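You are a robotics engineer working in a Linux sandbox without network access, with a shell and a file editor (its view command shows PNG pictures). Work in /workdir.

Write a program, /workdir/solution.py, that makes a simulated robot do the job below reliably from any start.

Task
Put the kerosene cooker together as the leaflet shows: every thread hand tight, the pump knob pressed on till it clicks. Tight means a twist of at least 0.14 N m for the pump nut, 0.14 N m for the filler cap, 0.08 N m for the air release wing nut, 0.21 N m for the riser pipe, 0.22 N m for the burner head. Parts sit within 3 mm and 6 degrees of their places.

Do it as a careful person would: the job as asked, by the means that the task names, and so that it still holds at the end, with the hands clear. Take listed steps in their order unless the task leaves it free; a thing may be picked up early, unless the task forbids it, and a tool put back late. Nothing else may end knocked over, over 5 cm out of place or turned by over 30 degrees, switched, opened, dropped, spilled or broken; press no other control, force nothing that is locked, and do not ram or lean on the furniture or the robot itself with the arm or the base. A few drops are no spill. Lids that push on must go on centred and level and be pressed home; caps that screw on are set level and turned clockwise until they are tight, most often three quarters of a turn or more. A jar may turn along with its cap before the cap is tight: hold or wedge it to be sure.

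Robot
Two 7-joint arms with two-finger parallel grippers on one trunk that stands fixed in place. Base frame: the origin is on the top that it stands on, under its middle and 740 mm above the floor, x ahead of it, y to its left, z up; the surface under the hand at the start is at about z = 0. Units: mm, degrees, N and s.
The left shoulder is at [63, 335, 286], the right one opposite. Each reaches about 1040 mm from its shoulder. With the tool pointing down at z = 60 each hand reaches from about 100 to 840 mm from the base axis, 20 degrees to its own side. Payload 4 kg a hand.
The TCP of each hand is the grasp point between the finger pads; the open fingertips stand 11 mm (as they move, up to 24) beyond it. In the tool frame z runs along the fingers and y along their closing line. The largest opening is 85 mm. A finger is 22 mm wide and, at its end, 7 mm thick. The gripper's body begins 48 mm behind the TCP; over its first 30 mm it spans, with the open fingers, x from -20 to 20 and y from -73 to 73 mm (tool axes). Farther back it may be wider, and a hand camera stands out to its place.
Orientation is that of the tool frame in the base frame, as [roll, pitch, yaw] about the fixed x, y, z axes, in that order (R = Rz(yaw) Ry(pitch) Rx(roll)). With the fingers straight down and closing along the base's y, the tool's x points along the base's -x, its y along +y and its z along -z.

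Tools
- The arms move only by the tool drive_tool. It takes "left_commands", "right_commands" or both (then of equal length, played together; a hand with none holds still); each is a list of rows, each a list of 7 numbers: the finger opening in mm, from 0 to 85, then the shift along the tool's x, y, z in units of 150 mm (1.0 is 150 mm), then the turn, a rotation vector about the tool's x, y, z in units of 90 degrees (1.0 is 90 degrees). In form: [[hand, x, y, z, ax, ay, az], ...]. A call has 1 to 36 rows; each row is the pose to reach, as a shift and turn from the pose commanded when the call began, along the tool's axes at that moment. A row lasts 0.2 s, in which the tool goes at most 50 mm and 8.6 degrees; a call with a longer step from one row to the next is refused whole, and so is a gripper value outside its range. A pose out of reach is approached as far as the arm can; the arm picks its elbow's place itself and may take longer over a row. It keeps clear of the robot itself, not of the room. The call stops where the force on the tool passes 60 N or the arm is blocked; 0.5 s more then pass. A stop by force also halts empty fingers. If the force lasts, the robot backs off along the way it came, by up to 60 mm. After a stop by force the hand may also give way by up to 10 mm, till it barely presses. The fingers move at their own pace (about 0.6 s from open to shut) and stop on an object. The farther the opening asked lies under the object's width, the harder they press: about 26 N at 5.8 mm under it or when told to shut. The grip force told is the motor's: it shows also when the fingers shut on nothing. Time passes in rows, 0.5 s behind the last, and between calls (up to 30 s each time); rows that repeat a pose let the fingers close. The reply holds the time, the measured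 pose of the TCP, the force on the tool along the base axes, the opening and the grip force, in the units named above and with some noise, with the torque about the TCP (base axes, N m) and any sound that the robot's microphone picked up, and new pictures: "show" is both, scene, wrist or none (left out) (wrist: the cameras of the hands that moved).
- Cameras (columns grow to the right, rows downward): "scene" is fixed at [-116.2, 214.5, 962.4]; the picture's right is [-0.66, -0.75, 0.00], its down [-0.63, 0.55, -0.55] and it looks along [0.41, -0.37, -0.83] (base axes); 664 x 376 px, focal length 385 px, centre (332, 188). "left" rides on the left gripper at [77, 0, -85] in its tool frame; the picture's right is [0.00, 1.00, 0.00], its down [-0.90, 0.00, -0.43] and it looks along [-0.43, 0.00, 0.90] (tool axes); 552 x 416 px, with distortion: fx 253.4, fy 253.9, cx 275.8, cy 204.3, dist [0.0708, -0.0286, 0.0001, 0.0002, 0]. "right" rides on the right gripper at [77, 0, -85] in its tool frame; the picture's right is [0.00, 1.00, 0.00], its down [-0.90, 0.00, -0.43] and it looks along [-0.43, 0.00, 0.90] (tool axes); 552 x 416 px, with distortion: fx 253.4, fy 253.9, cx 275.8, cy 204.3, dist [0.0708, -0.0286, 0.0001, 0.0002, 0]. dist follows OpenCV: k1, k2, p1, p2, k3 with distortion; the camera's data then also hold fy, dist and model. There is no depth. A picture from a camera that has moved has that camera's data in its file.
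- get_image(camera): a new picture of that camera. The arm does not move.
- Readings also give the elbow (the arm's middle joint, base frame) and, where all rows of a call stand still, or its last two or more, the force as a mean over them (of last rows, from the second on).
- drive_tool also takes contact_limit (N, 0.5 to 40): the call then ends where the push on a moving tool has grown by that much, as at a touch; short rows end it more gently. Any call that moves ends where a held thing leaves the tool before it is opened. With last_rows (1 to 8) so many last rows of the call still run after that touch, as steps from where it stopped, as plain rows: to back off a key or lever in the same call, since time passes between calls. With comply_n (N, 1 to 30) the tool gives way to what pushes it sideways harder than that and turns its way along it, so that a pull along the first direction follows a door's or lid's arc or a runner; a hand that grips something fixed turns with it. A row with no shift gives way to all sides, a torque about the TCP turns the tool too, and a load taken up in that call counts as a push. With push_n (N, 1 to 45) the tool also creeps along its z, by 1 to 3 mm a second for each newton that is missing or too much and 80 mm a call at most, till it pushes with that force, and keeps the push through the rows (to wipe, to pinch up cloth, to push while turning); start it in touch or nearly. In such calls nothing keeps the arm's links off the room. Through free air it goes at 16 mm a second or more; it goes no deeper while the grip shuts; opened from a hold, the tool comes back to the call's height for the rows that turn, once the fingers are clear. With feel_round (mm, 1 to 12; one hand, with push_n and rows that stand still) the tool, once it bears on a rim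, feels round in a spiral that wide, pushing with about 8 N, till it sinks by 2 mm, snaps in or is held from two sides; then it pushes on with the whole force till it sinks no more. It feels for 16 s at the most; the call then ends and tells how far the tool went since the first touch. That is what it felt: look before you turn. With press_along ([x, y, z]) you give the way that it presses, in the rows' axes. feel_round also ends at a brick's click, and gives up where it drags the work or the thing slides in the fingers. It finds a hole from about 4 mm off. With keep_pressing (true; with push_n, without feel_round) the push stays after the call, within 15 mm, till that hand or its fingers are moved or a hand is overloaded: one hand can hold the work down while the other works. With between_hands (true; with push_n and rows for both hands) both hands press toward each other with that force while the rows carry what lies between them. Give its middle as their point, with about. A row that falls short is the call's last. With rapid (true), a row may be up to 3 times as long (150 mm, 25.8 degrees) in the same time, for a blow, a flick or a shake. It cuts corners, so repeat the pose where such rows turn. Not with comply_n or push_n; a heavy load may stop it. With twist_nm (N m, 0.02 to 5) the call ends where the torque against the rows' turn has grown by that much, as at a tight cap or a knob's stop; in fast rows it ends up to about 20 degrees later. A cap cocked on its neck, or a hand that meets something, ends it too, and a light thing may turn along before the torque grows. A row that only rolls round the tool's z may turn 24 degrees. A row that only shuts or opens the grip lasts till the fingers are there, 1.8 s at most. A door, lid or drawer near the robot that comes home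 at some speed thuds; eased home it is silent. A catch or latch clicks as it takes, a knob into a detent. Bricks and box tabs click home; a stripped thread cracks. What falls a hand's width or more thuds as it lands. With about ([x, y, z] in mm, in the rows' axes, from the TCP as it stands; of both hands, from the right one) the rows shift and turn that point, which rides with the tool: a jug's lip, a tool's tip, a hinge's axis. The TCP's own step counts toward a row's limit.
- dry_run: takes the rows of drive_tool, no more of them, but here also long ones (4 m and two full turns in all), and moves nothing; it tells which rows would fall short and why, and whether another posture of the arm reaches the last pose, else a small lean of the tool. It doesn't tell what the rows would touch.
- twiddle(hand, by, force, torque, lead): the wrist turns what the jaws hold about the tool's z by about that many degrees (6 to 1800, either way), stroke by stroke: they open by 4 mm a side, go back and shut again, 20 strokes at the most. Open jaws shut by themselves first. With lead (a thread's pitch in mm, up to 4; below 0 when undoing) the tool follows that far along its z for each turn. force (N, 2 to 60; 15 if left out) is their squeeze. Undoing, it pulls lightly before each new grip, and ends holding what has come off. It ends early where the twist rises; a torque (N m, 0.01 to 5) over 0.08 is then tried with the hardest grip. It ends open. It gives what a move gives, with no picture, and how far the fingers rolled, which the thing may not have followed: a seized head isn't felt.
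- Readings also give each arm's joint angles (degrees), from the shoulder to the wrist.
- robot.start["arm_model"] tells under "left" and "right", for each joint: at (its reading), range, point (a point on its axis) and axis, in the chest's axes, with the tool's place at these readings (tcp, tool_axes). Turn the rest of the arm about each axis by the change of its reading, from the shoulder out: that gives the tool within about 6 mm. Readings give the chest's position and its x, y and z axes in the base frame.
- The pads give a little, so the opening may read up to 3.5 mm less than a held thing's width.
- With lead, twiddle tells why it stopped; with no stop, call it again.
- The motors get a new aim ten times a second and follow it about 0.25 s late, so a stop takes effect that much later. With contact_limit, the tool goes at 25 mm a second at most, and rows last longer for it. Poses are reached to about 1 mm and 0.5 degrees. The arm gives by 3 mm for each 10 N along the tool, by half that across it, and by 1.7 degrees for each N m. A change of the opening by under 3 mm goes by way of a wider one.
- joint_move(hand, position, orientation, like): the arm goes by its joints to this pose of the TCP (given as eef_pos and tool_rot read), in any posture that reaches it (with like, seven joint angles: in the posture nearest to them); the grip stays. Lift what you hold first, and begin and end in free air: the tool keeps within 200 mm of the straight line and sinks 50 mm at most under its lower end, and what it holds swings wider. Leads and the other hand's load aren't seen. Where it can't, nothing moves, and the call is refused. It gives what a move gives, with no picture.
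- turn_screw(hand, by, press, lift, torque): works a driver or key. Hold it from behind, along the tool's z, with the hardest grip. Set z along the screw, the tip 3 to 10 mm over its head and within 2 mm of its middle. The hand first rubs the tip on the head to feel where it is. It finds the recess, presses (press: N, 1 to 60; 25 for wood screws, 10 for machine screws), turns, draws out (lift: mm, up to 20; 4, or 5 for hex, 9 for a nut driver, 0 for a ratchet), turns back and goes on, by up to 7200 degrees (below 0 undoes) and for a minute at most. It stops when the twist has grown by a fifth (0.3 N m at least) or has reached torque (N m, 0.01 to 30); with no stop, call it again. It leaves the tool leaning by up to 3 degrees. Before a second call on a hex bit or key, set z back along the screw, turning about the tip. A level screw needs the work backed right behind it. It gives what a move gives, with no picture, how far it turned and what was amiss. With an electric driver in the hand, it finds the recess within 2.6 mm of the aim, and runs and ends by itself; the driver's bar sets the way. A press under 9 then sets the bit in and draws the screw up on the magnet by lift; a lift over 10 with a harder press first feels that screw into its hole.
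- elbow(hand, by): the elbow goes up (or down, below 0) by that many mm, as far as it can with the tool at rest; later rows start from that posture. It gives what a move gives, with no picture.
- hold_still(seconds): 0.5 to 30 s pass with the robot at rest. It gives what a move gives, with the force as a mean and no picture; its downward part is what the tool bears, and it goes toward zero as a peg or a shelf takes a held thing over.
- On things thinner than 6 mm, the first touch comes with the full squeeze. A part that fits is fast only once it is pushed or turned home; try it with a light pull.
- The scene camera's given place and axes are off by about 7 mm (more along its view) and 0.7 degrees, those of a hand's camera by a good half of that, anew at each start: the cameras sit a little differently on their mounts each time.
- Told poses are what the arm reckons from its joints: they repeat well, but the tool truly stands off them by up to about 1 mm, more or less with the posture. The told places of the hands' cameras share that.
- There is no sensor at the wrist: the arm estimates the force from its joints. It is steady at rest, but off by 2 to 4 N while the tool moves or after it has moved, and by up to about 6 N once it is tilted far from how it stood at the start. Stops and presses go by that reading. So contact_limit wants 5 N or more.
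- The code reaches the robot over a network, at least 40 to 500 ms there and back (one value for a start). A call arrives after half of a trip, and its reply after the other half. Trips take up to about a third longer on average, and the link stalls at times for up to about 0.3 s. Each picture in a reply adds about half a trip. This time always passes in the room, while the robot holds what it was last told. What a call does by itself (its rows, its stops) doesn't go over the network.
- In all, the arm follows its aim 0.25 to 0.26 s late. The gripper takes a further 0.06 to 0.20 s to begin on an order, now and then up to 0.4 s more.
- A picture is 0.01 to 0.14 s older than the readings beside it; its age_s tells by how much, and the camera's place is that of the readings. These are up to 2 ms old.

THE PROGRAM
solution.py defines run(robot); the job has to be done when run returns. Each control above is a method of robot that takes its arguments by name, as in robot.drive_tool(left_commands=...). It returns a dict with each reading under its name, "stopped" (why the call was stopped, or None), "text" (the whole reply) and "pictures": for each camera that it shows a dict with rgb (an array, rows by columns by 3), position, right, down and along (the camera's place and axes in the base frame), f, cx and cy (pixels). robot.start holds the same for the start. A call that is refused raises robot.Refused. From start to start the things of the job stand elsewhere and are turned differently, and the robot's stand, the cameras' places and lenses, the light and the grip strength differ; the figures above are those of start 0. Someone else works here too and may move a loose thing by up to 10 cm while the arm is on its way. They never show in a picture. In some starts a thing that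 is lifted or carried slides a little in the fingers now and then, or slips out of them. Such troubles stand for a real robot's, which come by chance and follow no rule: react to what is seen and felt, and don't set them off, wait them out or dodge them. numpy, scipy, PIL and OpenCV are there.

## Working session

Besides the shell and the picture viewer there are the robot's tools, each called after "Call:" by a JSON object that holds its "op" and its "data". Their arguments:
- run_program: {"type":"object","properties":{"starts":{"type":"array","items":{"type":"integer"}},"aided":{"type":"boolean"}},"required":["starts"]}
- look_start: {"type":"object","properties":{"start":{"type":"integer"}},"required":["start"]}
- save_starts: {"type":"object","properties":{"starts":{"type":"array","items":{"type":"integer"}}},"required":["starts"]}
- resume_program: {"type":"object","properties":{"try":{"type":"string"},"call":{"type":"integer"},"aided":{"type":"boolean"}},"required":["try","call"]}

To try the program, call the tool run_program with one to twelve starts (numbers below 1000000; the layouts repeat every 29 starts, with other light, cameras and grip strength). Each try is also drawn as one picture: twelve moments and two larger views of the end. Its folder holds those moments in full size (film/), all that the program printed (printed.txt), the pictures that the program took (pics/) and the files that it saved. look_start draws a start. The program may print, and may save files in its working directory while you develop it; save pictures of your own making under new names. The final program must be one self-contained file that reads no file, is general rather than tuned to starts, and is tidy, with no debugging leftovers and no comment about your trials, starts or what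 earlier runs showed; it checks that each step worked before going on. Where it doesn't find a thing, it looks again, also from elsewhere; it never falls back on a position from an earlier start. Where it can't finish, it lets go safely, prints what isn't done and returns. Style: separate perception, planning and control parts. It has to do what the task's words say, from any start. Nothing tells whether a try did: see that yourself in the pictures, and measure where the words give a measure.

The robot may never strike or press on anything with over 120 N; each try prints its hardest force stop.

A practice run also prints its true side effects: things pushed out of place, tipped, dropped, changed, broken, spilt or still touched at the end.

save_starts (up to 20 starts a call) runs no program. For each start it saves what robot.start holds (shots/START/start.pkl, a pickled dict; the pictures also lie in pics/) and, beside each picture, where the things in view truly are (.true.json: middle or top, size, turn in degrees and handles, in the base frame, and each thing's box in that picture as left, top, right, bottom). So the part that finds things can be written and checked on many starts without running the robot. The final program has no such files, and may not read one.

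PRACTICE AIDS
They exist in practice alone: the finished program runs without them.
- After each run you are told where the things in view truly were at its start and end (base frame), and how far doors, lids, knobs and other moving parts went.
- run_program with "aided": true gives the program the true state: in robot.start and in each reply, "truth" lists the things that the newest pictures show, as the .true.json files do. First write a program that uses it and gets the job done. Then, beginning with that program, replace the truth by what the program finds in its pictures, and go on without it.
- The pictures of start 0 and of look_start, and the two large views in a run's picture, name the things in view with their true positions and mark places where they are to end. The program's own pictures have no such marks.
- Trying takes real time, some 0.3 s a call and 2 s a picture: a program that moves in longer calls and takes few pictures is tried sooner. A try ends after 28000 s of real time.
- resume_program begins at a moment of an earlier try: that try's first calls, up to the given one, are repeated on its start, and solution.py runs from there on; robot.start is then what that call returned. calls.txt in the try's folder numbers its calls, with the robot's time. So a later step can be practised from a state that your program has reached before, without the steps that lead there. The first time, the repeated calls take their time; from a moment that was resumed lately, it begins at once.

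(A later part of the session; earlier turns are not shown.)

```bash
cd /workdir; cat src/e_find.py
```

```text
SURE, LIKELY, DOUBTFUL, MISSING = 0.52, 0.4, 0.25, 0.12     # grades of a thing's quality


def likeness(colours, colour):
    """How well colours fit one that glare may wash out or shade deepen, from 0 to 1."""
    tint = np.array(colour[:2])
    depth = np.clip(colours[..., :2] @ tint / (tint @ tint), 0.55, 1.35)
    off = np.linalg.norm(colours[..., :2] - depth[..., None] * tint, axis=-1) / (0.08 + 0.11 * np.linalg.norm(tint))
    return np.exp(-0.5 * off ** 2 - 0.5 * ((colours[..., 2] - colour[2]) / 0.65) ** 2)


class Chart:
    """Pictures laid out on the table around a point, as seen from above."""

    def __init__(self, views, middle, radius, step=3.0):
        self.views, self.step = views, step
        count = len(span(radius, step))
        self.cells = (lattice(span(radius, step), span(radius, step), [0]) + [*middle[:2], 0]).reshape(count, count, 3)

    def layers(self, height):
        """For each view: the rows and columns that it covers, their colours, and which of them it shows well."""
        for view in self.views:
            steep = np.linalg.norm(self.cells[..., :2] - view.eye[:2], axis=-1) < 1.25 * (view.eye[2] - height)
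            if steep.sum() > 100:
                window = ndimage.find_objects(steep.astype(int))[0]
                pixels = view.project(self.cells[window] + height * Z)
                yield window, sample(view.colour, pixels), steep[window] & view.shows(pixels)

    def blend(self, height, measure):
        """The mean of a measure over the views, in which the lower values count more: what one view hides, another shows."""
        total, weight = np.zeros((2, *self.cells.shape[:2]), np.float32)
        for window, colours, shown in self.layers(height):
            total[window] += shown * np.sqrt(measure(colours, shown))
            weight[window] += shown
        return (total / (weight + 0.15)) ** 2

    def oddness(self, colours, shown):
        """How much each cell differs from its surroundings."""
        filled = np.where(shown[..., None], colours, colours[tuple(ndimage.distance_transform_edt(~shown, return_indices=True)[1])])
        around = cv2.medianBlur(np.uint8(np.clip(filled * 80 + 128, 0, 255)), 2 * int(42 / self.step) + 1)
        off = (((colours - (around - 127.5) / 80) / (0.16, 0.16, 0.4)) ** 2).sum(-1)
        return off / (off + 1)

    def peaks(self, score, apart, least):
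        tops = np.argwhere((score == ndimage.maximum_filter(score, int(2 * apart / self.step))) & (score > least))
        return [(score[tuple(top)], self.cells[tuple(top)]) for top in tops]

    def outline_poses(self, kind, height, lying=np.eye(4), period=360, count=2):
        """The poses in which the outline of a large thing best covers its colour, and nothing else of that colour."""
        alike = self.blend(height, lambda colours, _: likeness(colours, kind.colour))
        half, found = int((kind.radius + 25) / self.step), []
        for spin in np.arange(0, period, 5):
            pose = turn(Z, spin) @ lying @ shift(*-kind.middle)
            inside = np.zeros((2 * half + 1,) * 2, np.uint8)
            inside[tuple(np.round(carry(pose, kind.points)[:, :2] / self.step).astype(int).T + half)] = 1
            inside = cv2.morphologyEx(inside, cv2.MORPH_CLOSE, disc(2))
            rim = cv2.dilate(inside, disc(int(18 / self.step))) - inside
            score = cv2.filter2D(alike, -1, np.float32(inside / inside.sum() - 0.7 * rim / rim.sum()), borderType=cv2.BORDER_CONSTANT)
            found += [(value, shift(*cell) @ pose) for value, cell in self.peaks(score, 60, 0.5 * score.max() + 0.01)]
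        poses = []
        for _, pose in sorted(found, key=lambda entry: -entry[0]):
            if all(flat_distance(carry(pose, kind.middle), carry(other, kind.middle)) > 60 for other in poses):
                poses.append(pose)
        return poses[:count]


def floor_under(points, scenery):
    """The height of the table, or of the board, under each point."""
    floor = np.zeros(len(points))
    for thing in scenery:
        if thing.kind is BOARD:
            floor[BOARD.solids[0].distance(carry(inverse(thing.pose), points) * [1, 1, 0] + Z) < 0] = BOARD.height
    return floor


def settled(kind, pose, scenery):
    """The pose raised or lowered until the thing touches the table or the board."""
    points = carry(pose, kind.points)
    return shift(z=(floor_under(points, scenery) - points[:, 2]).max()) @ pose


def blockers(view, kind, pose, scenery):
    """The bodies that may stand between a camera and a thing."""
    sight = beads([carry(pose, kind.middle), view.eye], 15)
    return [thing.body for thing in scenery if thing.kind not in (BOARD, STAND)
            and np.linalg.norm(sight - thing.middle, axis=1).min() < thing.kind.radius + kind.radius]


def best_views(views, kind, pose, scenery, count):
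    """The views that show most of a thing, favouring near ones and different directions."""
    points, worth = carry(pose, kind.hull[::max(1, len(kind.hull) // 24)]), {}
    for view in views:
        seen = view.shows(view.project(points)) & (carry(inverse(view.pose), points)[:, 2] > 30)
        if seen.mean() > 0.4:
            seen &= ~hidden(points, view.eye, blockers(view, kind, pose, scenery))
            worth[view] = seen.mean() ** 2 / np.linalg.norm(view.eye - points.mean(0))
    chosen = []
    while worth and len(chosen) < count:
        chosen.append(max(worth, key=worth.get))
        worth = {view: value * min(1.0, 0.6 + angle_between(view.eye - points.mean(0), chosen[-1].eye - points.mean(0)) / 60)
                 for view, value in worth.items() if view is not chosen[-1] and value > 0.3 * worth[chosen[-1]]}
    return chosen


def slide_to_edges(views, kind, pose, reach, scenery):
    """The pose shifted along the table to where its edges fit best, and how well they do."""
    pixel = max(np.linalg.norm(view.eye - pose[:3, 3]) / view.focal[0] for view in views)
    step = max(1.5 * pixel, reach / 14)
    trials = shifted(pose, lattice(span(reach, step), span(reach, step), [0]))
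    spacing = max(3.0, kind.radius / pixel / 8)
    sums, counts = zip(*(edge_match(view, kind.solids, pose, trials, blockers(view, kind, pose, scenery), spacing) for view in views))
    best = np.argmax(sum(sums))
    return trials[best], sum(sums)[best] / (sum(counts) + 10)


def colour_match(views, kind, pose, scenery):
    """The share of a thing's visible surface that has its colour."""
    every = max(1, len(kind.skin[0]) // 250)
    points, normals = carry(pose, kind.skin[0][::every]), kind.skin[1][::every] @ pose[:3, :3].T
    total = weight = 0.0
    for view in views:
        facing, pixels = (unit(view.eye - points) * normals).sum(1), view.project(points)
        seen = (facing > 0.3) & view.shows(pixels) & (sample(view.rgb, pixels).min(1) < 235)
        seen[seen] = ~hidden((points + 0.3 * normals)[seen], view.eye, [(kind.solids, pose), *blockers(view, kind, pose, scenery)])
        total += facing[seen] @ likeness(sample(view.colour, pixels[seen]), kind.colour)
        weight += facing[seen].sum()
    return (total + 1) / (weight + 4)


def refine(views, kind, pose, scenery, slack, sigmas=(2.5, 1.5, 1.0, 0.8), pivot=None):
    """Fit a thing's pose to the pictures; `slack` gives its freedom along and about the base's axes."""
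    centre = shift(*carry(pose, kind.middle if pivot is None else pivot))
    front = {view: blockers(view, kind, pose, scenery) for view in views}

    def moved(values):
        return centre @ nudge(values) @ inverse(centre) @ pose

    fit = fit_edges(lambda values: [(view, kind.solids, moved(values), front[view]) for view in views], np.zeros(6), slack, sigmas)
    return moved(fit.values), fit


def appraise(views, kind, pose, scenery, slack, **options):
    """The thing at its fitted pose; its quality joins what its edges and its colour say."""
    pose, fit = refine(views, kind, pose, scenery, slack, **options)
    colour = min(1.0, 0.35 + 1.3 * colour_match(views, kind, pose, scenery))
    return Thing(kind, pose, colour * fit.support * fit.count / (fit.count + 15), fit.count)


def board_edge(kind, spot, scenery):
    """The share of the ground around a part that is board, and the direction in which that lies."""
    reach = np.linalg.norm(kind.hull[kind.hull[:, 2] < 1, :2], axis=1).max() + 8
    ring = np.array([bearing(side) for side in range(0, 360, 6)])
    raised = floor_under(spot + reach * ring, scenery) > 0
    return raised.mean(), unit(ring[raised].sum(0))


def level_poses(kind, spot, scenery):
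    """The ways in which a part may stand at a spot, upright or upside down."""
    share, _ = board_edge(kind, spot, scenery)
    floors = [0.0] * bool(share < 1) + [BOARD.height] * bool(share > 0)
    if kind is WASHER and share > 0:
        floors.append(BOARD.height + STAND.height)
    spins = np.arange(0, kind.period, 20) if kind.period else [0]
    return [shift(*spot[:2], floor + kind.middle[2]) @ turn(Z, spin) @ turn(X, tilt) @ shift(*-kind.middle)
            for tilt in kind.rests if tilt in (0, 180) for spin in spins for floor in floors]


def odd_poses(kind, spot, scenery):
    """The ways in which a part may lie on its side at a spot, or lean on the board's edge."""
    ways = [turn(Z, spin) @ turn(X, tilt) for tilt in kind.rests if tilt not in (0, 180)
            for spin in np.linspace(0, 360, int(1.1 * kind.radius), endpoint=False)]
    share, uphill = board_edge(kind, spot, scenery)
    if 0 < share < 0.65:
        ways += [turn(np.cross(uphill, Z), tilt) for tilt in (12, 23)]
    return [settled(kind, shift(*spot[:2]) @ axes @ shift(*-kind.middle), scenery) for axes in ways]


def identify(views, kind, spot, scenery, level):
    """The best account of a small part near a spot, standing level or not; None if there is none."""
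    views = best_views(views, kind, settled(kind, shift(*spot[:2]), scenery), scenery, 4)
    poses = (level_poses if level else odd_poses)(kind, spot * [1, 1, 0], scenery) if views else []
    reach = 14 + kind.radius * (0.45 if level else 0.1)
    trials = sorted((slide_to_edges(views, kind, pose, reach, scenery) for pose in poses), key=lambda trial: -trial[1])
    slack = [3, 3, 0.3, 0.01, 0.01, 12] if level else [3, 3, 1.5, 6, 6, 12]
    return likeliest(appraise(views, kind, pose, scenery, slack) for pose, match in trials[:3] if match > max(0.1, 0.75 * trials[0][1]))


def likeliest(things):
    return max(filter(None, things), key=lambda thing: thing.evidence, default=None)


def find_large(views, chart, kind, scenery):
    """The likeliest pose of a large thing that stands level on the table, or None."""
    height, spins = {TANK: (55, span(180, 6)), BOARD: (8, span(6, 2)), RACK: (38, span(6, 2)), PAN_SUPPORT: (4, span(45, 5))}[kind]
    things = []
    for pose in chart.outline_poses(kind, height, period=90 if kind is TANK else kind.period):
        pose = shift(z=-pose[2, 3]) @ pose
        seen = best_views(views, kind, pose, scenery, 5)
        if seen:
            pose = max((slide_to_edges(seen[:3], kind, pose @ turn(Z, spin), 18, scenery) for spin in spins), key=lambda trial: trial[1])[0]
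            things.append(appraise(seen, kind, pose, scenery, [4, 4, 0.01, 0.01, 0.01, 3], sigmas=(3, 2, 1.5, 1, 0.8)))
    return max(things, key=lambda thing: thing.quality, default=None)


def standing_rod(views, kind, foot, scenery):
    """The account of a rod that stands in a hole, or None."""
    pose = shift(*foot)
    views = best_views(views, kind, pose, scenery, 4)
    if not views:
        return None
    leans = np.array([pose @ turn([*lean, 0]) for lean in lattice(span(5, 0.5), span(5, 0.5))])
    match = sum(edge_match(view, kind.solids, pose, leans, blockers(view, kind, pose, scenery), 4)[0] for view in views)
    best = np.argmax(match * (1 - 0.03 * np.array([tilt_of(lean) for lean in leans])))
    return appraise(views, kind, leans[best], scenery, [1.5, 1.5, 0.3, 1, 1, 0.01], pivot=(0, 0, 0))


def find_rods(views, rack, scenery):
    """What stands in each hole of the rod holder; where the pictures don't show that, a leg may."""
    rods = []
    for foot in carry(rack.pose, RACK_HOLES):
        rod = likeliest(standing_rod(views, kind, foot, scenery) for kind in (LEG, PLUNGER))
        rods.append(rod if rod and rod.quality > DOUBTFUL else Thing(LEG, shift(*foot), 0.0))
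    return rods


def find_lying_rod(views, chart, kind, scenery):
    """The likeliest pose of a rod that lies on the table, or None."""
    trials = []
    for pose in chart.outline_poses(kind, 6, turn(X, kind.rests[0]), 360, 4):
        middle = shift(*carry(pose, kind.middle))
        seen = best_views(views, kind, settled(kind, pose, scenery), scenery, 4)
        turned = [settled(kind, middle @ turn(Z, end + spin) @ inverse(middle) @ pose, scenery) for end in (0, 180) for spin in span(6, 1.5)]
        if seen:
            trials.append((seen, max((slide_to_edges(seen, kind, pose, 15, scenery) for pose in turned), key=lambda trial: trial[1])[0]))
    return likeliest(appraise(seen, kind, pose, scenery, [3, 3, 1.5, 2, 2, 3]) for seen, pose in trials)


def find_small(views, chart, kinds, scenery, is_open):
    """Match small parts to the places where something of their colour stands out from the table or the board."""
    def blurred(height, measure, size):
        return cv2.GaussianBlur(chart.blend(height, measure), (0, 0), size / chart.step)

    odd, untried = {height: blurred(height, chart.oddness, 7) for height in (10, 24)}, {}
    for kind in kinds:
        alike = {height: blurred(height, lambda colours, _: likeness(colours, kind.colour), 5) for height in odd}
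        peaks = chart.peaks(np.maximum(*(odd[height] * alike[height] for height in odd)), 20, 0.03)
        spots = [cell for _, cell in sorted(peaks, key=lambda peak: -peak[0]) if is_open(cell)]
        untried[kind] = {True: spots, False: spots}
    found, offers = [], []
    for level, count, least in ((True, 7, SURE), (False, 5, SURE), (True, 20, LIKELY), (False, 8, DOUBTFUL)):
        for kind in kinds:
            if all(thing.kind is not kind for thing in found):
                free = [spot for spot in untried[kind][level]
                        if all(flat_distance(spot, thing.middle) > 0.6 * thing.kind.radius + 8 for thing in found)]
                offers += [identify(views, kind, spot, scenery, level) for spot in free[:count]]
                untried[kind][level] = free[count:]
        for offer in sorted(filter(None, offers), key=lambda thing: -thing.quality):
            if offer.quality > least and not any(offer.kind is thing.kind or overlap(offer, thing) for thing in found):
                found.append(offer)
    return found


def overlap(a, b):
    """Whether two small things are too near each other for both to be real."""
    return flat_distance(a.middle, b.middle) < 0.5 * (a.kind.radius + b.kind.radius)


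def stand_under(thing, scenery):
    """The little stand that a washer lies on, if it does."""
    boards = [board for board in scenery if board.kind is BOARD and thing.kind is WASHER and thing.pose[2, 3] > BOARD.height + 4]
    return [Thing(STAND, pose_of((*thing.middle[:2], BOARD.height), board.pose[:3, :3])) for board in boards]


def find_again(views, thing, scenery):
    """The account that near views give of a part at the place where it is thought to be, or None."""
    kind, pose = thing.kind, thing.pose
    if kind in (LEG, PLUNGER) and tilt_of(pose) < 30:
        return standing_rod(views, kind, pose[:3, 3], scenery)
    level = kind is PAN_SUPPORT or min(tilt_of(pose), 180 - tilt_of(pose)) < 1
    slack = [3, 3, 0.3, 0.01, 0.01, 5] if level else [3, 3, 1.5, 4, 4, 5]
    things = [appraise(views, kind, slide_to_edges(views, kind, pose, 10, scenery)[0], scenery, slack)]
    if kind in SMALL_PARTS:
        things.append(identify(views, kind, thing.middle, scenery, True))
        if not level or likeliest(things).quality < SURE + 0.1 or 0 < board_edge(kind, thing.middle, scenery)[0] < 1:
            things.append(identify(views, kind, thing.middle, scenery, False))
    return likeliest(things)


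def find_in_hand(view, kind, held, scenery):
    """The account of a part between the pads, where it may have slid or turned, in the tool's frame."""
    def appraised(pose, slack):
        front = blockers(view, kind, view.tool @ pose, scenery)
        fit = fit_edges(lambda v: [(view, kind.solids, view.tool @ nudge(v) @ pose, front)], np.zeros(6), slack)
        return Thing(kind, nudge(fit.values) @ pose, fit.support, fit.count)

    slides = np.array([shift(x, 0, z) @ turn(Y, angle) @ held for x, z, angle in lattice(span(8, 1), np.arange(-4, 17), span(15, 2.5))])
    match = edge_match(view, kind.solids, view.tool @ held, view.tool @ slides, (), 5)[0]
    lean = 0.6 if kind.radius > 38 else 0.02
    steady = appraised(held, [1, 0.3, 0.02, lean / 3, lean, 0.01])
    slid = appraised(slides[np.argmax(match)], [1.5, 0.3, 1.5, lean / 3, 2, 0.01])
    return slid if slid.edges > 30 and slid.quality > 1.15 * steady.quality + 0.03 else steady


def find_cooker(view, tank, parts, others):
    """The account of the tank, near its last pose; `parts` are on it, each as (kind, pose on the tank)."""
    def moved(start, values):
        return start @ shift(*values[:3]) @ turn(Z, values[3])

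    def appraised(start):
        def scene(values):
            bodies = [(kind.solids, moved(start, values) @ place) for kind, place in [(TANK, np.eye(4)), *parts]]
            return [(view, *body, others + bodies[:k] + bodies[k + 1:]) for k, body in enumerate(bodies)]

        fit = fit_edges(scene, np.zeros(4), [2, 2, 0.2, 1.5], spacing=3.5)
        return Thing(TANK, moved(start, fit.values), fit.support, fit.count)

    tank = shift(z=-tank[2, 3]) @ tank
    found = appraised(tank)
    for reach, turns in ((14, span(12, 2)), (110, span(45, 5))):
        if found.quality < LIKELY:
            spots = lattice(span(reach - 14, 28), span(reach - 14, 28), [0])
            trials = [slide_to_edges([view], TANK, shift(*spot) @ tank @ turn(Z, spin), 14, []) for spot in spots for spin in turns]
            found = max(found, appraised(max(trials, key=lambda trial: trial[1])[0]), key=lambda thing: thing.quality)
    return found


def find_on_cooker(view, kind, seat, scenery):
    """The account of a part that should be on its seat, where it may stand too high or be turned."""
    front, lifts = blockers(view, kind, seat, scenery), lattice([0], [0], np.arange(17.0))
    turned = [seat @ turn(Z, spin) for spin in (span(90, 10) if kind.period == 180 else [0])]
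    matches = [edge_match(view, kind.solids, pose, shifted(pose, lifts), front, 3) for pose in turned]
    matches = np.array([sums / (count + 10) for sums, count in matches])
    spin, lift = np.unravel_index(np.argmax(matches), matches.shape)
    home, high = (appraise([view], kind, pose, scenery, [0.7, 0.7, 1, 1, 1, 4], pivot=(0, 0, 0))
                  for pose in (turned[np.argmax(matches[:, :2].max(1))], shift(z=lift) @ turned[spin]))
    return high if high.quality > 1.15 * home.quality + 0.03 else home
```

```bash
cd /workdir; cat src/f_kin.py src/g_room.py src/i_route.py src/j_survey.py
```

```text
class Linkage:
    """The kinematics of one arm: a shoulder, an elbow and a wrist, with the elbow kept on top."""

    MARGINS = np.array([5, 5, 5, 5, 8, 4, 8])

    def __init__(self, model, chest):
        points, axes = np.array(model["point"]) + chest, unit(model["axis"])
        tool = pose_of(np.array(model["tcp"]) + chest, Rotation.from_matrix(np.array(model["tool_axes"]).T).as_matrix())
        self.shoulder = np.array([*points[0, :2], points[1, 2]])
        self.foot = self.shoulder * [1, 1, 0]
        self.upper, self.fore = np.linalg.norm(points[3] - points[1]), np.linalg.norm(points[5] - points[3])
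        self.hand = np.linalg.norm(tool[:3, 3] - points[5])
        self.low, self.high = np.array(model["range"]).T + np.outer([1, -1], self.MARGINS)
        self.signs, reached = np.zeros(7), np.eye(4)
        for k, (axis, angle) in enumerate(zip(axes, model["at"])):
            own = Y if k % 2 else Z
            self.signs[k] = np.sign(axis @ reached[:3, :3] @ own)
            reached = reached @ turn(own, self.signs[k] * angle)
        self.flange = reached[:3, :3].T @ tool[:3, :3]

    def solve(self, pose):
        """The joint angles for a pose of the tool, or None."""
        reach = pose[:3, 3] - self.hand * pose[:3, 2] - self.shoulder
        span, out = np.linalg.norm(reach), math.hypot(reach[0], reach[1])
        bend = (span ** 2 - self.upper ** 2 - self.fore ** 2) / (2 * self.upper * self.fore)
        if abs(bend) > 0.97 or out < 90:
            return None
        bend, swing = math.acos(bend), math.atan2(reach[1], reach[0])
        lean = math.atan2(out, reach[2]) - math.atan2(self.fore * math.sin(bend), self.upper + self.fore * math.cos(bend))
        (c, s), (cp, sp) = (math.cos(swing), math.sin(swing)), (math.cos(lean + bend), math.sin(lean + bend))
        rest = np.array([[c * cp, s * cp, -sp], [-s, c, 0], [c * sp, s * sp, cp]]) @ pose[:3, :3] @ self.flange.T
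        side = 1 if rest[0, 2] > -0.3 * abs(rest[1, 2]) else -1
        joints = self.signs * np.degrees([
            swing, lean, 0, bend, math.atan2(side * rest[1, 2], side * rest[0, 2]),
            side * math.acos(np.clip(rest[2, 2], -1, 1)), math.atan2(side * rest[2, 1], -side * rest[2, 0])])
        return joints if (joints >= self.low).all() and (joints <= self.high).all() else None

    def bones(self, joints):
        """The shoulder, elbow and wrist, and the pose of the tool."""
        reached, points = pose_of(self.shoulder), []
        for k, (angle, length) in enumerate(zip(self.signs * joints, (0, self.upper, 0, self.fore, 0, self.hand, 0))):
            reached = reached @ turn(Y if k % 2 else Z, angle) @ shift(z=length)
            points.append(reached[:3, 3])
        return np.array(points[0:5:2]), reached @ pose_of(axes=self.flange)


class Room:
    """What stands in the hands' way: the things that are known, and the space that no picture shows to be free."""

    CELL, CORNER, SHAPE = 10.0, np.array([-500.0, -1250.0]), (165, 250)
    TALL, UNSEEN = 275.0, 700.0     # the heights to allow for on the table and beyond it

    def __init__(self, feet):
        self.cells = self.CORNER + self.CELL * lattice(*map(np.arange, self.SHAPE))
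        self.ceiling = np.full(len(self.cells), self.UNSEEN)
        self.sightings = np.zeros(len(self.cells), int)
        self.feet = np.array([*feet, (0, 0, 0)])
        self.explain(self.feet, 90)
        self.things = []
        self.refresh()

    def carve(self, view):
        """Wherever a line of sight reaches the bare table, the space above that line is free."""
        near = np.flatnonzero(np.linalg.norm(self.cells - view.eye[:2], axis=1) < 750)
        for level in (250, 200, 150, 100, 60, 30, 15, 0):
            if level < view.eye[2] - 60:
                free = near[sample(view.bare, view.project(np.c_[self.cells[near], np.full(len(near), level)])) > 250]
                self.ceiling[free] = np.minimum(self.ceiling[free], level)
                self.sightings[free] += level == 0
        under_hand = np.linalg.norm(self.cells - view.tool[:2, 3], axis=1) < 135
        self.ceiling[under_hand] = np.minimum(self.ceiling[under_hand], self.TALL)

    def explain(self, points, margin):
        """Take whatever hides the table near these points to be something known."""
        self.ceiling[cKDTree(points[:, :2]).query(self.cells, distance_upper_bound=margin)[0] < margin] = 0

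    def add(self, *things):
        for thing in things:
            self.things.append(thing)
            if thing.quality > LIKELY or thing.kind not in SMALL_PARTS:
                self.explain(thing.points, 22)
        self.refresh()

    def remove(self, *things):
        self.things = [thing for thing in self.things if thing not in things]
        self.refresh()

    def apart_from(self, thing):
        return [other for other in self.things if other is not thing]

    def refresh(self, without=None):
        """Gather the obstacles anew, leaving out the thing that is being handled."""
        self.cloud = np.concatenate([[(0, 0, -100)], *(thing.points for thing in self.apart_from(without))])
        self.cloud = self.cloud[np.abs(self.cloud[:, 2]) > 2]
        self.tree = cKDTree(self.cloud)
        self.inland = np.full(len(self.cells), -1.0)    # how far each cell lies inside the outline of the table
        table = ndimage.binary_opening((self.sightings > 1).reshape(self.SHAPE), iterations=2).ravel()
        if table.any():
            sides = ConvexHull(self.cells[table]).equations
            self.inland = -(self.cells @ sides[:, :2].T + sides[:, 2]).max(1)
        heights = np.minimum(self.ceiling, np.where(self.inland > 10, self.TALL, self.UNSEEN))
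        self.heights = ndimage.maximum_filter(ndimage.minimum_filter(heights.reshape(self.SHAPE), 2), 3).ravel()

    def index(self, points):
        index = np.round((np.asarray(points)[..., :2] - self.CORNER) / self.CELL).astype(int)
        return np.ravel_multi_index(tuple(index.T), self.SHAPE, mode="clip")

    def trespass(self, points):
        """How many of the points lie in space that isn't known to be free."""
        return int((points[:, 2] < self.heights[self.index(points)]).sum())

    def gaps(self, points, most):
        """How far each point is from the known things and the table."""
        return np.minimum(self.tree.query(points, distance_upper_bound=most)[0], np.clip(points[:, 2], 0, most))

    def clearance(self, tool, width):
        """The gap between the hand and the nearest known thing, up to 20 mm."""
        local = carry(inverse(tool), self.cloud)
        local = local[(np.abs(local[:, :2]) < 120).all(1) & (local[:, 2] < 45)]
        return min([20.0] + [plate.distance(local).min() for plate in hand_solids(width) if len(local)])

    def height_around(self, point, radius):
        return self.cloud[np.linalg.norm(self.cloud[:, :2] - point[:2], axis=1) < radius, 2].max(initial=0)

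    def open_ground(self):
        """A test of whether a part not yet known might lie at a spot."""
        tall = ndimage.binary_dilation(ndimage.binary_opening(self.heights.reshape(self.SHAPE) >= 150, np.ones((9, 9)))).ravel()
        taken = cKDTree(np.concatenate([self.feet, *(thing.points for thing in self.things if thing.kind not in (BOARD, STAND)
                                                     and thing.quality > LIKELY - 0.1 * (thing.kind not in SMALL_PARTS))])[:, :2])
        return lambda spot: (self.inland[self.index(spot)] > -15 and not tall[self.index(spot)] and taken.query(spot[:2])[0] > 5
                             and cdist([spot], self.feet).min() > 58)

    def elbow_room(self):
        """How far each cell is from anything on the table, from the board's edge and from the table's."""
        floor = floor_under(np.c_[self.cells, np.zeros(len(self.cells))], self.things).reshape(self.SHAPE)
        taken = (self.heights > 0) | (self.inland < 30) | (ndimage.morphological_gradient(floor, 2) > 0).ravel()
        taken[self.index(self.cloud[self.cloud[:, 2] > BOARD.height + 1])] = True
        taken |= cdist(self.cells, self.feet[:, :2]).min(1) < 90
        return self.CELL * ndimage.distance_transform_edt(~taken.reshape(self.SHAPE)).ravel()


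CRUISE = 335.0                  # height of the tool's centre on its way from place to place
ROW_TURN, ROW_ROLL = 8.0, 23.0  # how far the tool may turn in a row, and how far if it only rolls
MAST = np.concatenate([beads([(0, 0, 0), (0, 0, 110)]) + 30 * bearing(60 * k) for k in range(6)] + [beads([(0, 0, 110), (-190, 0, 900)])])


def skeleton(linkage, joints):
    """Points along the middle of an arm, from its foot to its palm, and the pose of its tool."""
    bones, tool = linkage.bones(joints)
    return beads([linkage.foot, *bones, carry(tool, (0, 0, -60))]), tool


def robot_gap(linkage, joints, width, others):
    """How much room an arm has to spare toward its own foot, the camera mast and the other arm's points."""
    line, tool = skeleton(linkage, joints)
    hand = carry(tool, hand_points(width))
    return min(cdist(hand, line[:22]).min() - 58, cdist(hand, MAST).min() - 45, cdist(line[12:], MAST).min() - 90,
               cdist(hand, others).min() - 62, cdist(line, others).min() - 132)


@dataclass(eq=False)
class Posture:
    joints: np.ndarray
    pose: np.ndarray


def posture(linkage, pose):
    joints = linkage.solve(pose)
    return None if joints is None else Posture(joints, pose)


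def raised(linkage, pose, most):
    """The posture straight above a pose, as high as the arm gets up to `most`; None if that is no height at all."""
    return next(filter(None, (posture(linkage, shift(z=rise) @ pose) for rise in np.arange(most, 15, -15))), None)


def waypoints(linkage, end, cruise):
    """Sets of postures that lead from one end of a route up to cruising height and to a comfortable distance."""
    above = raised(linkage, end.pose, cruise - end.pose[2, 3])
    out = (end.pose[:3, 3] - linkage.foot) * [1, 1, 0]
    easy = linkage.solve(hand_down(linkage.foot + unit(out) * np.clip(np.linalg.norm(out), 300, 480) + cruise * Z, heading(out)))
    if easy is not None:
        easy[6] = end.joints[6]
        easy = Posture(easy, linkage.bones(easy)[1])
    return [via for via in ([], [above], [easy], [above, easy]) if all(via)]


@dataclass
class Route:
    postures: list
    blocked: bool       # by something known or by the robot itself
    trespass: float     # into space that isn't known to be free


def plan_route(room, linkage, start, goal, width, load, others):
    """The best way between two postures; `load` holds the points of what the hand carries, in the tool's frame."""
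    moving = np.concatenate([hand_points(width), load])
    cruise = CRUISE + max(0.0, moving[:, 2].max() - 60)

    def troubles(joints):
        line, tool = skeleton(linkage, joints)
        points = np.concatenate([carry(tool, moving), line[30:-12] - 50 * Z])
        gaps, spare = room.gaps(points, 30), robot_gap(linkage, joints, width, others)
        return np.array([((1 - gaps / 30) ** 2).sum() + max(0.0, 1 - spare / 20), room.trespass(points), max(12 - gaps.min(), -spare, 0)])

    @lru_cache(maxsize=None)
    def leg_troubles(a, b):
        way = np.abs(b.joints - a.joints)
        steps = np.linspace(a.joints, b.joints, 3 + int(way[:6].max() / 2.5 + way[6] / 12))[1:-1]
        found = np.array([troubles(joints) for joints in steps])
        found[:, 2] = found[:, 2] > unavoidable + 3 * (unavoidable > 0)
        return found.sum(0)

    unavoidable = max(troubles(start.joints)[2], troubles(goal.joints)[2])
    best, least = None, math.inf
    for route in sorted(([start, *out, *back[::-1], goal] for out in waypoints(linkage, start, cruise)
                         for back in waypoints(linkage, goal, cruise)), key=len):
        if 0.3 * len(route) < least:
            crowding, trespass, blocked = sum(leg_troubles(a, b) for a, b in itertools.pairwise(route))
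            total = 0.3 * len(route) + crowding + 0.3 * trespass + 1000 * blocked
            if total < least:
                postures = [step for a, b in itertools.pairwise(route) for step in gentle_steps(linkage, a, b)]
                best, least = Route(postures, blocked > 0, trespass), total
    return best


def gentle_steps(linkage, a, b):
    """Split a move of the joints until the tool stays near the straight line in each piece."""
    path = np.array([linkage.bones(joints)[1][:3, 3] for joints in np.linspace(a.joints, b.joints, 9)])
    strays = np.linalg.norm(path - np.linspace(path[0], path[-1], 9), axis=1).max() > 140
    if strays or path[:, 2].min() < path[[0, -1], 2].min() - 30:
        middle = Posture((a.joints + b.joints) / 2, linkage.bones((a.joints + b.joints) / 2)[1])
        return gentle_steps(linkage, a, middle) + gentle_steps(linkage, middle, b)
    return [b]




def straight_line(start, end, pace):
    """Poses of the tool a row apart, from just after one pose to another."""
    change = inverse(start) @ end
    way, twist = change[:3, 3], rotation_vector(change)
    rolls_only = np.abs([*way, *twist[:2]]).max() < 1e-6
    count = max(1, math.ceil(np.linalg.norm(way) / pace), math.ceil(np.linalg.norm(twist) / (ROW_ROLL if rolls_only else ROW_TURN)))
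    return [start @ shift(*way * k / count) @ turn(twist, k / count) for k in range(1, count + 1)]


def arc(frame, grip, start, end, gently=False):
    """Poses of the tool a row apart, as a part in its grip turns about the z of a frame between two angles."""
    rolls_only = np.abs(grip[:2, 2:]).max() < 1e-6 and not gently
    count = math.ceil(abs(end - start) / (ROW_ROLL if rolls_only else ROW_TURN))
    return [frame @ turn(Z, angle) @ grip for angle in np.linspace(start, end, count + 1)]


def nearest_on_way(poses, pose):
    """The pose on the straight way through some poses that is nearest to another."""
    way = [poses[0], *(step for a, b in itertools.pairwise(poses) for step in straight_line(a, b, 0.1))]
    return min(way, key=lambda step: np.linalg.norm((step - pose)[:3, 3]))
class Coverage:
    """Chooses where to take the next picture of the table from."""

    def __init__(self, room, cameras, views):
        """`cameras` pairs the linkage of each arm with any view that it took with open fingers."""
        self.room, self.picked = room, np.flatnonzero((np.indices(room.SHAPE) % 3 == 0).all(0))
        self.points = np.c_[room.cells[self.picked], np.zeros(len(self.picked))]
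        self.counts = sum((self.covered(view) for view in views), np.zeros(len(self.picked)))
        self.stands, self.last_used = [], None
        for linkage, view in cameras:
            trial = copy.copy(view)
            for out, side, roll in itertools.product((290, 380, 470, 560), span(110, 14), (0, -80, 80, -150, 150)):
                trial.tool = hand_down(linkage.foot + out * bearing(side) + (CRUISE - 20) * Z, side + roll)
                if linkage.solve(trial.tool) is not None:
                    self.stands.append((linkage, trial.tool, self.covered(trial)))

    def covered(self, view):
        steep = np.linalg.norm(self.points[:, :2] - view.eye[:2], axis=1) < 0.95 * view.eye[2]
        return steep & view.shows(view.project(self.points))

    def add(self, view, linkage):
        self.counts, self.last_used = self.counts + self.covered(view), linkage
        self.stands = [stand for stand in self.stands if np.abs(stand[1] - view.tool).max() > 1.5 or
                       angle_between(stand[1][:3, 0], view.tool[:3, 0]) > 5]

    def ranked(self, middle, radius, thorough):
        """The stands that add enough to what is known around a point, the best first, each as (linkage, pose).

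        Bare table needs to be seen only once, unless the search is thorough."""
        near = np.linalg.norm(self.points[:, :2] - middle[:2], axis=1) < radius
        inland = self.room.inland[self.picked]
        cluttered = thorough | (ndimage.maximum_filter(self.room.ceiling.reshape(self.room.SHAPE), 3).ravel()[self.picked] > 0)
        worth = near * np.where(self.counts == 0, inland > -120, cluttered * (inland > 0) * (self.counts < 4) * 2 / (1 + self.counts))
        gains = [worth @ covered * (1.5 if linkage is self.last_used else 1) for linkage, _, covered in self.stands]
        return [self.stands[k][:2] for k in np.argsort(gains)[::-1] if gains[k] > 20]
```

```bash
cd /workdir; cat src/k_grasp.py src/l_arm.py
```

```text
LEANS = (0, *(side * lean for lean in (8, 16, 25, 35, 42, 50, 58, 75, 90, 122, 130, 138, 145, 165) for side in (-1, 1)), 180)
PICK_GAP, SEAT_GAP = 15.0, 7.0      # by how much the open fingers clear a part, on the table and on the cooker
STAND_OFFS = (120, 95, 70)          # how far from a part the hand stops to look at it
HOVER = 25.0                        # how far above its entry a part stops to be lined up


@dataclass(frozen=True, eq=False)
class Grip:
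    hold: Hold
    pose: np.ndarray    # of the tool, in the part's frame
    merit: float        # the share of the hold that the pads cover well


@lru_cache(maxsize=None)
def grips(hold, lean):
    """The ways to close on a hold with the tool leaning from the part's axis by some degrees, the best first."""
    axes = turn(Y, lean) @ turn(X, 180)
    across, along = axes[:3, 0], axes[:3, 2]
    if abs(lean) < 60:
        ends = lattice(span(14, 2), [0], hold.floor + 11 * abs(across[2]) + np.arange(hold.high - hold.floor))
    else:
        ends = lattice(span(14, 1), [0], np.arange(hold.low - 6, hold.high + 6))
        ends = ends[ends[:, 0] * np.sign(along[0]) + 11 * abs(across[0]) < hold.width / 2 - 1]
    band = np.linspace(hold.low, hold.high, 13)[:, None] * Z - ends[:, None]
    sideways, depth = band @ across, -band @ along
    cover = np.clip((11 - np.abs(sideways)) / 5, 0, 1) * np.clip(depth / 2.5, 0, 1) * (depth < 36)
    merits = cover.mean(1) - 0.01 * np.abs(sideways.mean(1)) - 0.001 * depth.mean(1)
    frame = turn(Z, hold.frame[0]) @ shift(hold.frame[1])
    return [Grip(hold, frame @ shift(*ends[k] - fingertip(hold.width) * along) @ axes, merits[k])
            for k in np.argsort(-merits) if merits[k] > 0.2]


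def turning_width(kind, hold):
    """How far apart the fingers must be to turn around a part."""
    return hold.width if hold.is_round else 2 * kind.hull[:, 0].max()


def squared_up(pose):
    """The same pose of a round part, turned about its axis so that its y is level."""
    up = pose[2, :3]
    return pose @ turn(Z, heading(up)) if math.hypot(up[0], up[1]) > 0.01 else pose


def turned_like(kind, pose, like):
    """The same pose of a part, turned about its axis to be as near as it can to another."""
    spin = heading(pose[:3, :3].T @ like[:3, 0])
    return pose @ turn(Z, spin - wrapped(spin, kind.period) if kind.period else spin)


@dataclass
class Plan:
    """How an arm takes a part and where it brings it: to its seat, or to a spot on the table for a better grip."""
    cost: float
    linkage: Linkage
    grip: Grip
    part: np.ndarray            # the pose of the part, turned about its axis as the grip needs it
    spot: np.ndarray = None     # its pose on the table, if it doesn't go to its seat


class Planner:
    """Finds grips that fit both where a part lies and where it goes."""

    def __init__(self, room, linkages):
        self.room, self.linkages = room, linkages

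    def stand_off(self, linkage, tool):
        return next(filter(None, (posture(linkage, tool @ shift(z=-back)) for back in STAND_OFFS)), None)

    def lift_needed(self, kind, part):
        """How far a part has to rise to clear what stands around it."""
        return max(60, self.room.height_around(part[:3, 3], kind.radius + 100) + 25 - carry(part, kind.hull)[:, 2].min())

    def stance(self, linkage, kind, part, grip, gap):
        """What speaks against a hand holding a part at a pose, coming or leaving; infinite if it can't."""
        room, tool, width = self.room, part @ grip.pose, min(85.0, grip.hold.width + gap)
        hand, here = carry(tool, hand_points(width)), posture(linkage, tool)
        back = here and self.stand_off(linkage, tool)
        if not back or hand[:, 2].min() < 0.5 or hand[hand_points(width)[:, 2] < -20, 2].min() < 8:
            return math.inf
        other = next(other for other in self.linkages if other is not linkage)
        spare = min(robot_gap(linkage, end.joints, width, beads([other.foot, other.shoulder + 60 * Z])) for end in (here, back))
        clear = math.inf
        for pose, opening in ((tool, width), (tool, grip.hold.width), (tool @ shift(z=-50), width)):
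            clear = min(clear, room.clearance(pose, opening)) if min(clear, spare) > 0.5 else 0
        if clear <= 0.5:
            return math.inf
        needed = self.lift_needed(kind, part)
        top = raised(linkage, tool, needed)
        short = needed - (top.pose[2, 3] - tool[2, 3] if top else 0)
        return (3 / (1 + clear) + max(0.0, 1 - spare / 25) + 0.1 * room.trespass(np.concatenate([hand, carry(back.pose, hand_points(width))]))
                + short / 25 + (STAND_OFFS[0] - np.linalg.norm((back.pose - tool)[:3, 3])) / 50
                + abs(here.joints[6]) / 300 + 0.2 * (abs(here.joints[5]) < 15))

    def picks(self, linkage, thing, hold, lean):
        """For each grip of that lean that can take the part: the cost, and the part's pose as the grip needs it."""
        kind, ways, best = thing.kind, grips(hold, lean), {}
        tips = np.array([carry(grip.pose, np.concatenate([pad.corners for pad in pads(hold.width)])) for grip in ways]).reshape(-1, 3)
        for spin in np.arange(0, 360, kind.period or 15) if ways else ():
            part = (thing.pose if kind.period else squared_up(thing.pose)) @ turn(Z, spin)
            points = carry(part, tips)
            fits = (points[:, 2] - floor_under(points, self.room.things)).reshape(len(ways), -1).min(1) > 0.9
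            if fits.any():
                grip = ways[np.argmax(fits)]
                cost = self.stance(linkage, kind, part, grip, PICK_GAP) + 3 * (1 - grip.merit)
                cost += abs((part @ grip.pose)[2, 1]) + max(0.0, tilt_of(part @ grip.pose @ turn(X, 180)) - 35) / 20
                if cost < best.get(grip, (math.inf,))[0]:
                    best[grip] = cost, part
        return best

    def seating(self, linkage, grip, step, tank):
        """The cost of seating a part, its turn about its axis as it goes on, and the sweep of a screwing stroke."""
        kind, pitch = step.kind, 10 if step.thread else step.kind.period or 15
        seat = tank @ step.place @ shift(z=1 if step.thread else 2.5)
        gap = SEAT_GAP + (turning_width(kind, grip.hold) - grip.hold.width if step.thread else 0)
        spins = np.arange(0, 360, pitch)
        costs = np.array([self.stance(linkage, kind, seat @ turn(Z, spin), grip, gap) for spin in spins])
        hover = tank @ shift(*step.at, step.entry + HOVER + 5)
        starts = np.array([0 if posture(linkage, hover @ turn(Z, spin) @ grip.pose) else math.inf for spin in spins])
        if not step.thread:
            return (costs + starts).min(), spins[np.argmin(costs + starts)], 0
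        best = math.inf, 0, 0
        for sweep in range(40, 241, pitch) if grip.hold.is_round else (kind.period,):
            worst = np.max([np.roll(costs, k) for k in range(sweep // pitch + 1)], axis=0) + starts + 100 / sweep
            best = min(best, (worst.min(), spins[np.argmin(worst)], sweep))
        return best

    def spots(self, linkage, thing, finishers):
        """Open places on the table that this arm reaches with ease, and so does one that can seat the part."""
        cells = self.room.cells
        awkward = [np.maximum(0, np.abs(np.linalg.norm(cells - arm.foot[:2], axis=1) - 440) - 130) for arm in (linkage, *finishers)]
        room = self.room.elbow_room()
        worth = np.minimum(room, 80 + thing.kind.radius) - awkward[0] - np.min(awkward[1:], axis=0) - 0.02 * cdist(cells, [thing.middle[:2]])[:, 0]
        worth += 0.4 * np.minimum(0, cdist(cells, self.room.feet[:, :2]).min(1) - 280)
        worth[room < thing.kind.hull[:, :2].max() + 12] = -math.inf
        for _ in range(3):
            if worth.max() > -120:
                spot = cells[np.argmax(worth)]
                worth[np.linalg.norm(cells - spot, axis=1) < 90] = -math.inf
                yield spot

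    def staging(self, linkage, grip, thing, tilts, spots):
        """The cost of setting a part down at one of some tilts, and its pose there."""
        kind, best = thing.kind, (math.inf, None)
        for tilt in tilts:
            slant = tilt_of(turn(Y, tilt) @ grip.pose @ turn(X, 180))
            for (rank, spot), spin in itertools.product(enumerate(spots), range(0, 360, 30)) if slant < 60 else ():
                cost = abs(tilt) / 30 + 0.2 * rank + max(0.0, slant - 35) / 20
                cost += 2 * (0 < abs(tilt) < 180) * abs(bearing(spin)[:2] @ unit(spot - linkage.foot[:2]))
                if cost < best[0]:
                    part = settled(kind, shift(*spot) @ turn(Z, spin) @ turn(Y, tilt) @ shift(*-kind.middle), self.room.things)
                    best = min(best, (cost + self.stance(linkage, kind, part, grip, SEAT_GAP), part), key=lambda entry: entry[0])
        return best

    def choose(self, thing, step, tank, most_tilt, last_used):
        """The best plan for a part, or None; it may be set down on the way at any tilt up to `most_tilt`."""
        self.room.refresh(without=thing)
        kind = thing.kind
        seating = lru_cache(maxsize=None)(lambda linkage, grip: self.seating(linkage, grip, step, tank)[0])
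        tilts = sorted({side * rest for rest in kind.rests for side in (1, -1) if rest <= most_tilt})

        @lru_cache(maxsize=None)
        def spots(linkage):
            able = ([arm for arm in self.linkages if seating(arm, grip) < math.inf] for lean in LEANS[:7] for grip in grips(kind.holds[0], lean)[:1])
            return list(self.spots(linkage, thing, next(filter(None, able), self.linkages)))

        best = Plan(math.inf, None, None, None)
        for lean, hold, linkage in itertools.product(LEANS, kind.holds, self.linkages):
            direct = abs(lean) / (2.5 if step.thread else 4 if 0 in tilts else 12) + 0.5 * (linkage is not last_used)
            if abs(lean) > 60 or step.thread and hold is not kind.holds[0]:
                direct = math.inf
            staged = 5 + abs(lean) / 40 if tilts else math.inf
            if min(direct, staged) + 0.6 < best.cost and abs(abs(lean) - tilt_of(thing.pose)) < 62:
                for grip, (cost, part) in self.picks(linkage, thing, hold, lean).items():
                    if cost + direct < best.cost:
                        best = min(best, Plan(cost + direct + seating(linkage, grip), linkage, grip, part), key=lambda plan: plan.cost)
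                    if cost + staged < best.cost:
                        extra, spot = self.staging(linkage, grip, thing, tilts, spots(linkage))
                        best = min(best, Plan(cost + staged + extra, linkage, grip, part, spot), key=lambda plan: plan.cost)
        self.room.refresh()
        return best if best.cost < math.inf else None


# =============================================================================
# Control: the arms
# =============================================================================

class Setback(Exception):
    """Something didn't work out as planned; `spot` tells where a part was lost, if one was."""

    def __init__(self, message, spot=None):
        super().__init__(message)
        self.spot = spot


class Impasse(Exception):
    """The job can't be finished."""


@dataclass
class Load:
    """A part in a hand."""
    kind: Kind
    grip: Grip          # as it was planned
    held: np.ndarray    # its pose in the tool's frame, as it was last seen
    origin: np.ndarray  # where it was taken from


class Arm:
    """One arm with its hand and camera; `aim` is the pose that the tool was last told to take."""

    def __init__(self, robot, side):
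        self.robot, self.side, self.load, self.sounds = robot, side, None, []
        self.linkage = Linkage(robot.start["arm_model"][side], np.array(robot.start["chest position"]))
        self.note(robot.start)
        self.aim, self.opening = self.pose, min(85.0, self.width)
        self.told_mount = inverse(self.pose) @ camera_pose(robot.start["pictures"][side])
        self.lens = Lens(self.told_mount)

    def note(self, reply):
        read = {key[len(self.side) + 1:]: value for key, value in reply.items() if key.startswith(self.side)}
        self.pose = pose_of(read["eef_pos"], Rotation.from_euler("xyz", read["tool_rot"], degrees=True).as_matrix())
        self.joints, self.width, self.squeeze = np.array(read["joint angles"]), read["width"], read["gripper_force"]
        self.twist = read["wrist_torque"][2]
        self.fell_short = any("out of reach" in key for key in read)
        self.sounds.append(str(reply.get("heard", "")))

    def call(self, control, **arguments):
        try:
            reply = getattr(self.robot, control)(**arguments)
        except self.robot.Refused as refusal:
            raise Setback(f"the {self.side} arm refused a move ({refusal})") from None
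        self.note(reply)
        if self.load and not self.holds(self.load.grip.hold):
            self.aim, self.load = self.pose, None
            raise Setback("it slipped out of the fingers", self.pose[:3, 3])
        return reply

    def holds(self, hold):
        return self.width > hold.width - min(3.5, 0.45 * hold.width)

    @property
    def outline(self):
        return skeleton(self.linkage, self.joints)[0]

    @property
    def cargo(self):
        """Points of the part in the hand, in the tool's frame."""
        if not self.load:
            return np.zeros((0, 3))
        return carry(self.load.held, self.load.kind.points[::1 + len(self.load.kind.points) // 200])

    def drive(self, poses, opening=None, **options):
        """Lead the tool through the poses, a row each, and then set the fingers; tell whether it was stopped."""
        rows = [(self.opening, pose) for pose in poses]
        if opening is not None:
            rows.append((float(np.clip(opening, 0, 85)), poses[-1] if poses else self.aim))
        for first in range(0, len(rows), 36):
            openings, goals = zip(*rows[first:first + 36])
            steps = [inverse(self.aim) @ goal for goal in goals]
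            commands = np.c_[openings, [step[:3, 3] / 150 for step in steps], unwrapped(map(rotation_vector, steps)) / 90]
            self.reply = self.call("drive_tool", **{self.side + "_commands": commands.round(6).tolist()}, **options)
            stopped = self.reply["stopped"]
            if stopped or "push_n" in options:
                self.aim = nearest_on_way([self.aim, *goals], self.pose) if "row's line" in str(stopped) else self.pose
                return True
            self.aim, self.opening = goals[-1], openings[-1]
            if self.fell_short and np.linalg.norm((self.pose - self.aim)[:3, 3]) > 3:
                self.aim = self.pose
                raise Setback(f"the {self.side} arm fell short of its aim")
        return False

    def glide(self, pose, pace=35):
        """Go to a pose along a straight line, at most `pace` millimetres a row."""
        if self.drive(straight_line(self.aim, pose, pace)):
            raise Setback(f"the {self.side} hand met something")

    def probe(self, pose, force, pace=2):
        """Go slowly toward a pose until the hand meets a force; tell whether it did."""
        return self.drive(straight_line(self.aim, pose, pace), contact_limit=force)

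    def feel_round(self):
        """Rub a held part in a spiral on what it bears on, until it sinks in."""
        self.drive([self.aim] * 2, push_n=8, feel_round=4, press_along=(-self.aim[2, :3]).tolist())

    def swing(self, goal):
        """Go to a posture by the joints."""
        angles = Rotation.from_matrix(goal.pose[:3, :3]).as_euler("xyz", degrees=True)
        stopped = self.call("joint_move", hand=self.side, position=goal.pose[:3, 3].tolist(),
                            orientation=angles.tolist(), like=goal.joints.tolist())["stopped"]
        self.aim = self.pose if stopped else goal.pose
        if stopped:
            raise Setback(f"the {self.side} arm was stopped on its way")

    def follow(self, route):
        for goal in route.postures:
            change = np.abs(goal.joints - self.joints)
            plumb = flat_distance(goal.pose[:3, 3], self.aim[:3, 3]) < 10 and np.abs(goal.pose - self.aim)[:3, :3].max() < 0.1
            if plumb or change[:6].max() < 15 and change[6] < 40:
                self.glide(goal.pose)
            else:
                self.swing(goal)

    def grip(self, opening):
        self.drive([], opening)

    def lift_elbow(self):
        """Rolling the hand to and fro lets the elbow sag sideways."""
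        if abs(self.joints[2]) > 30:
            self.call("elbow", hand=self.side, by=120)

    def look(self):
        """Take a picture, in free air."""
        self.drive([self.aim], show="wrist")
        picture = self.reply["pictures"][self.side]
        self.aim = pose_of(self.pose[:3, 3], camera_pose(picture)[:3, :3] @ self.told_mount[:3, :3].T)
        return View(picture, self.lens, self.aim, self.width)
```

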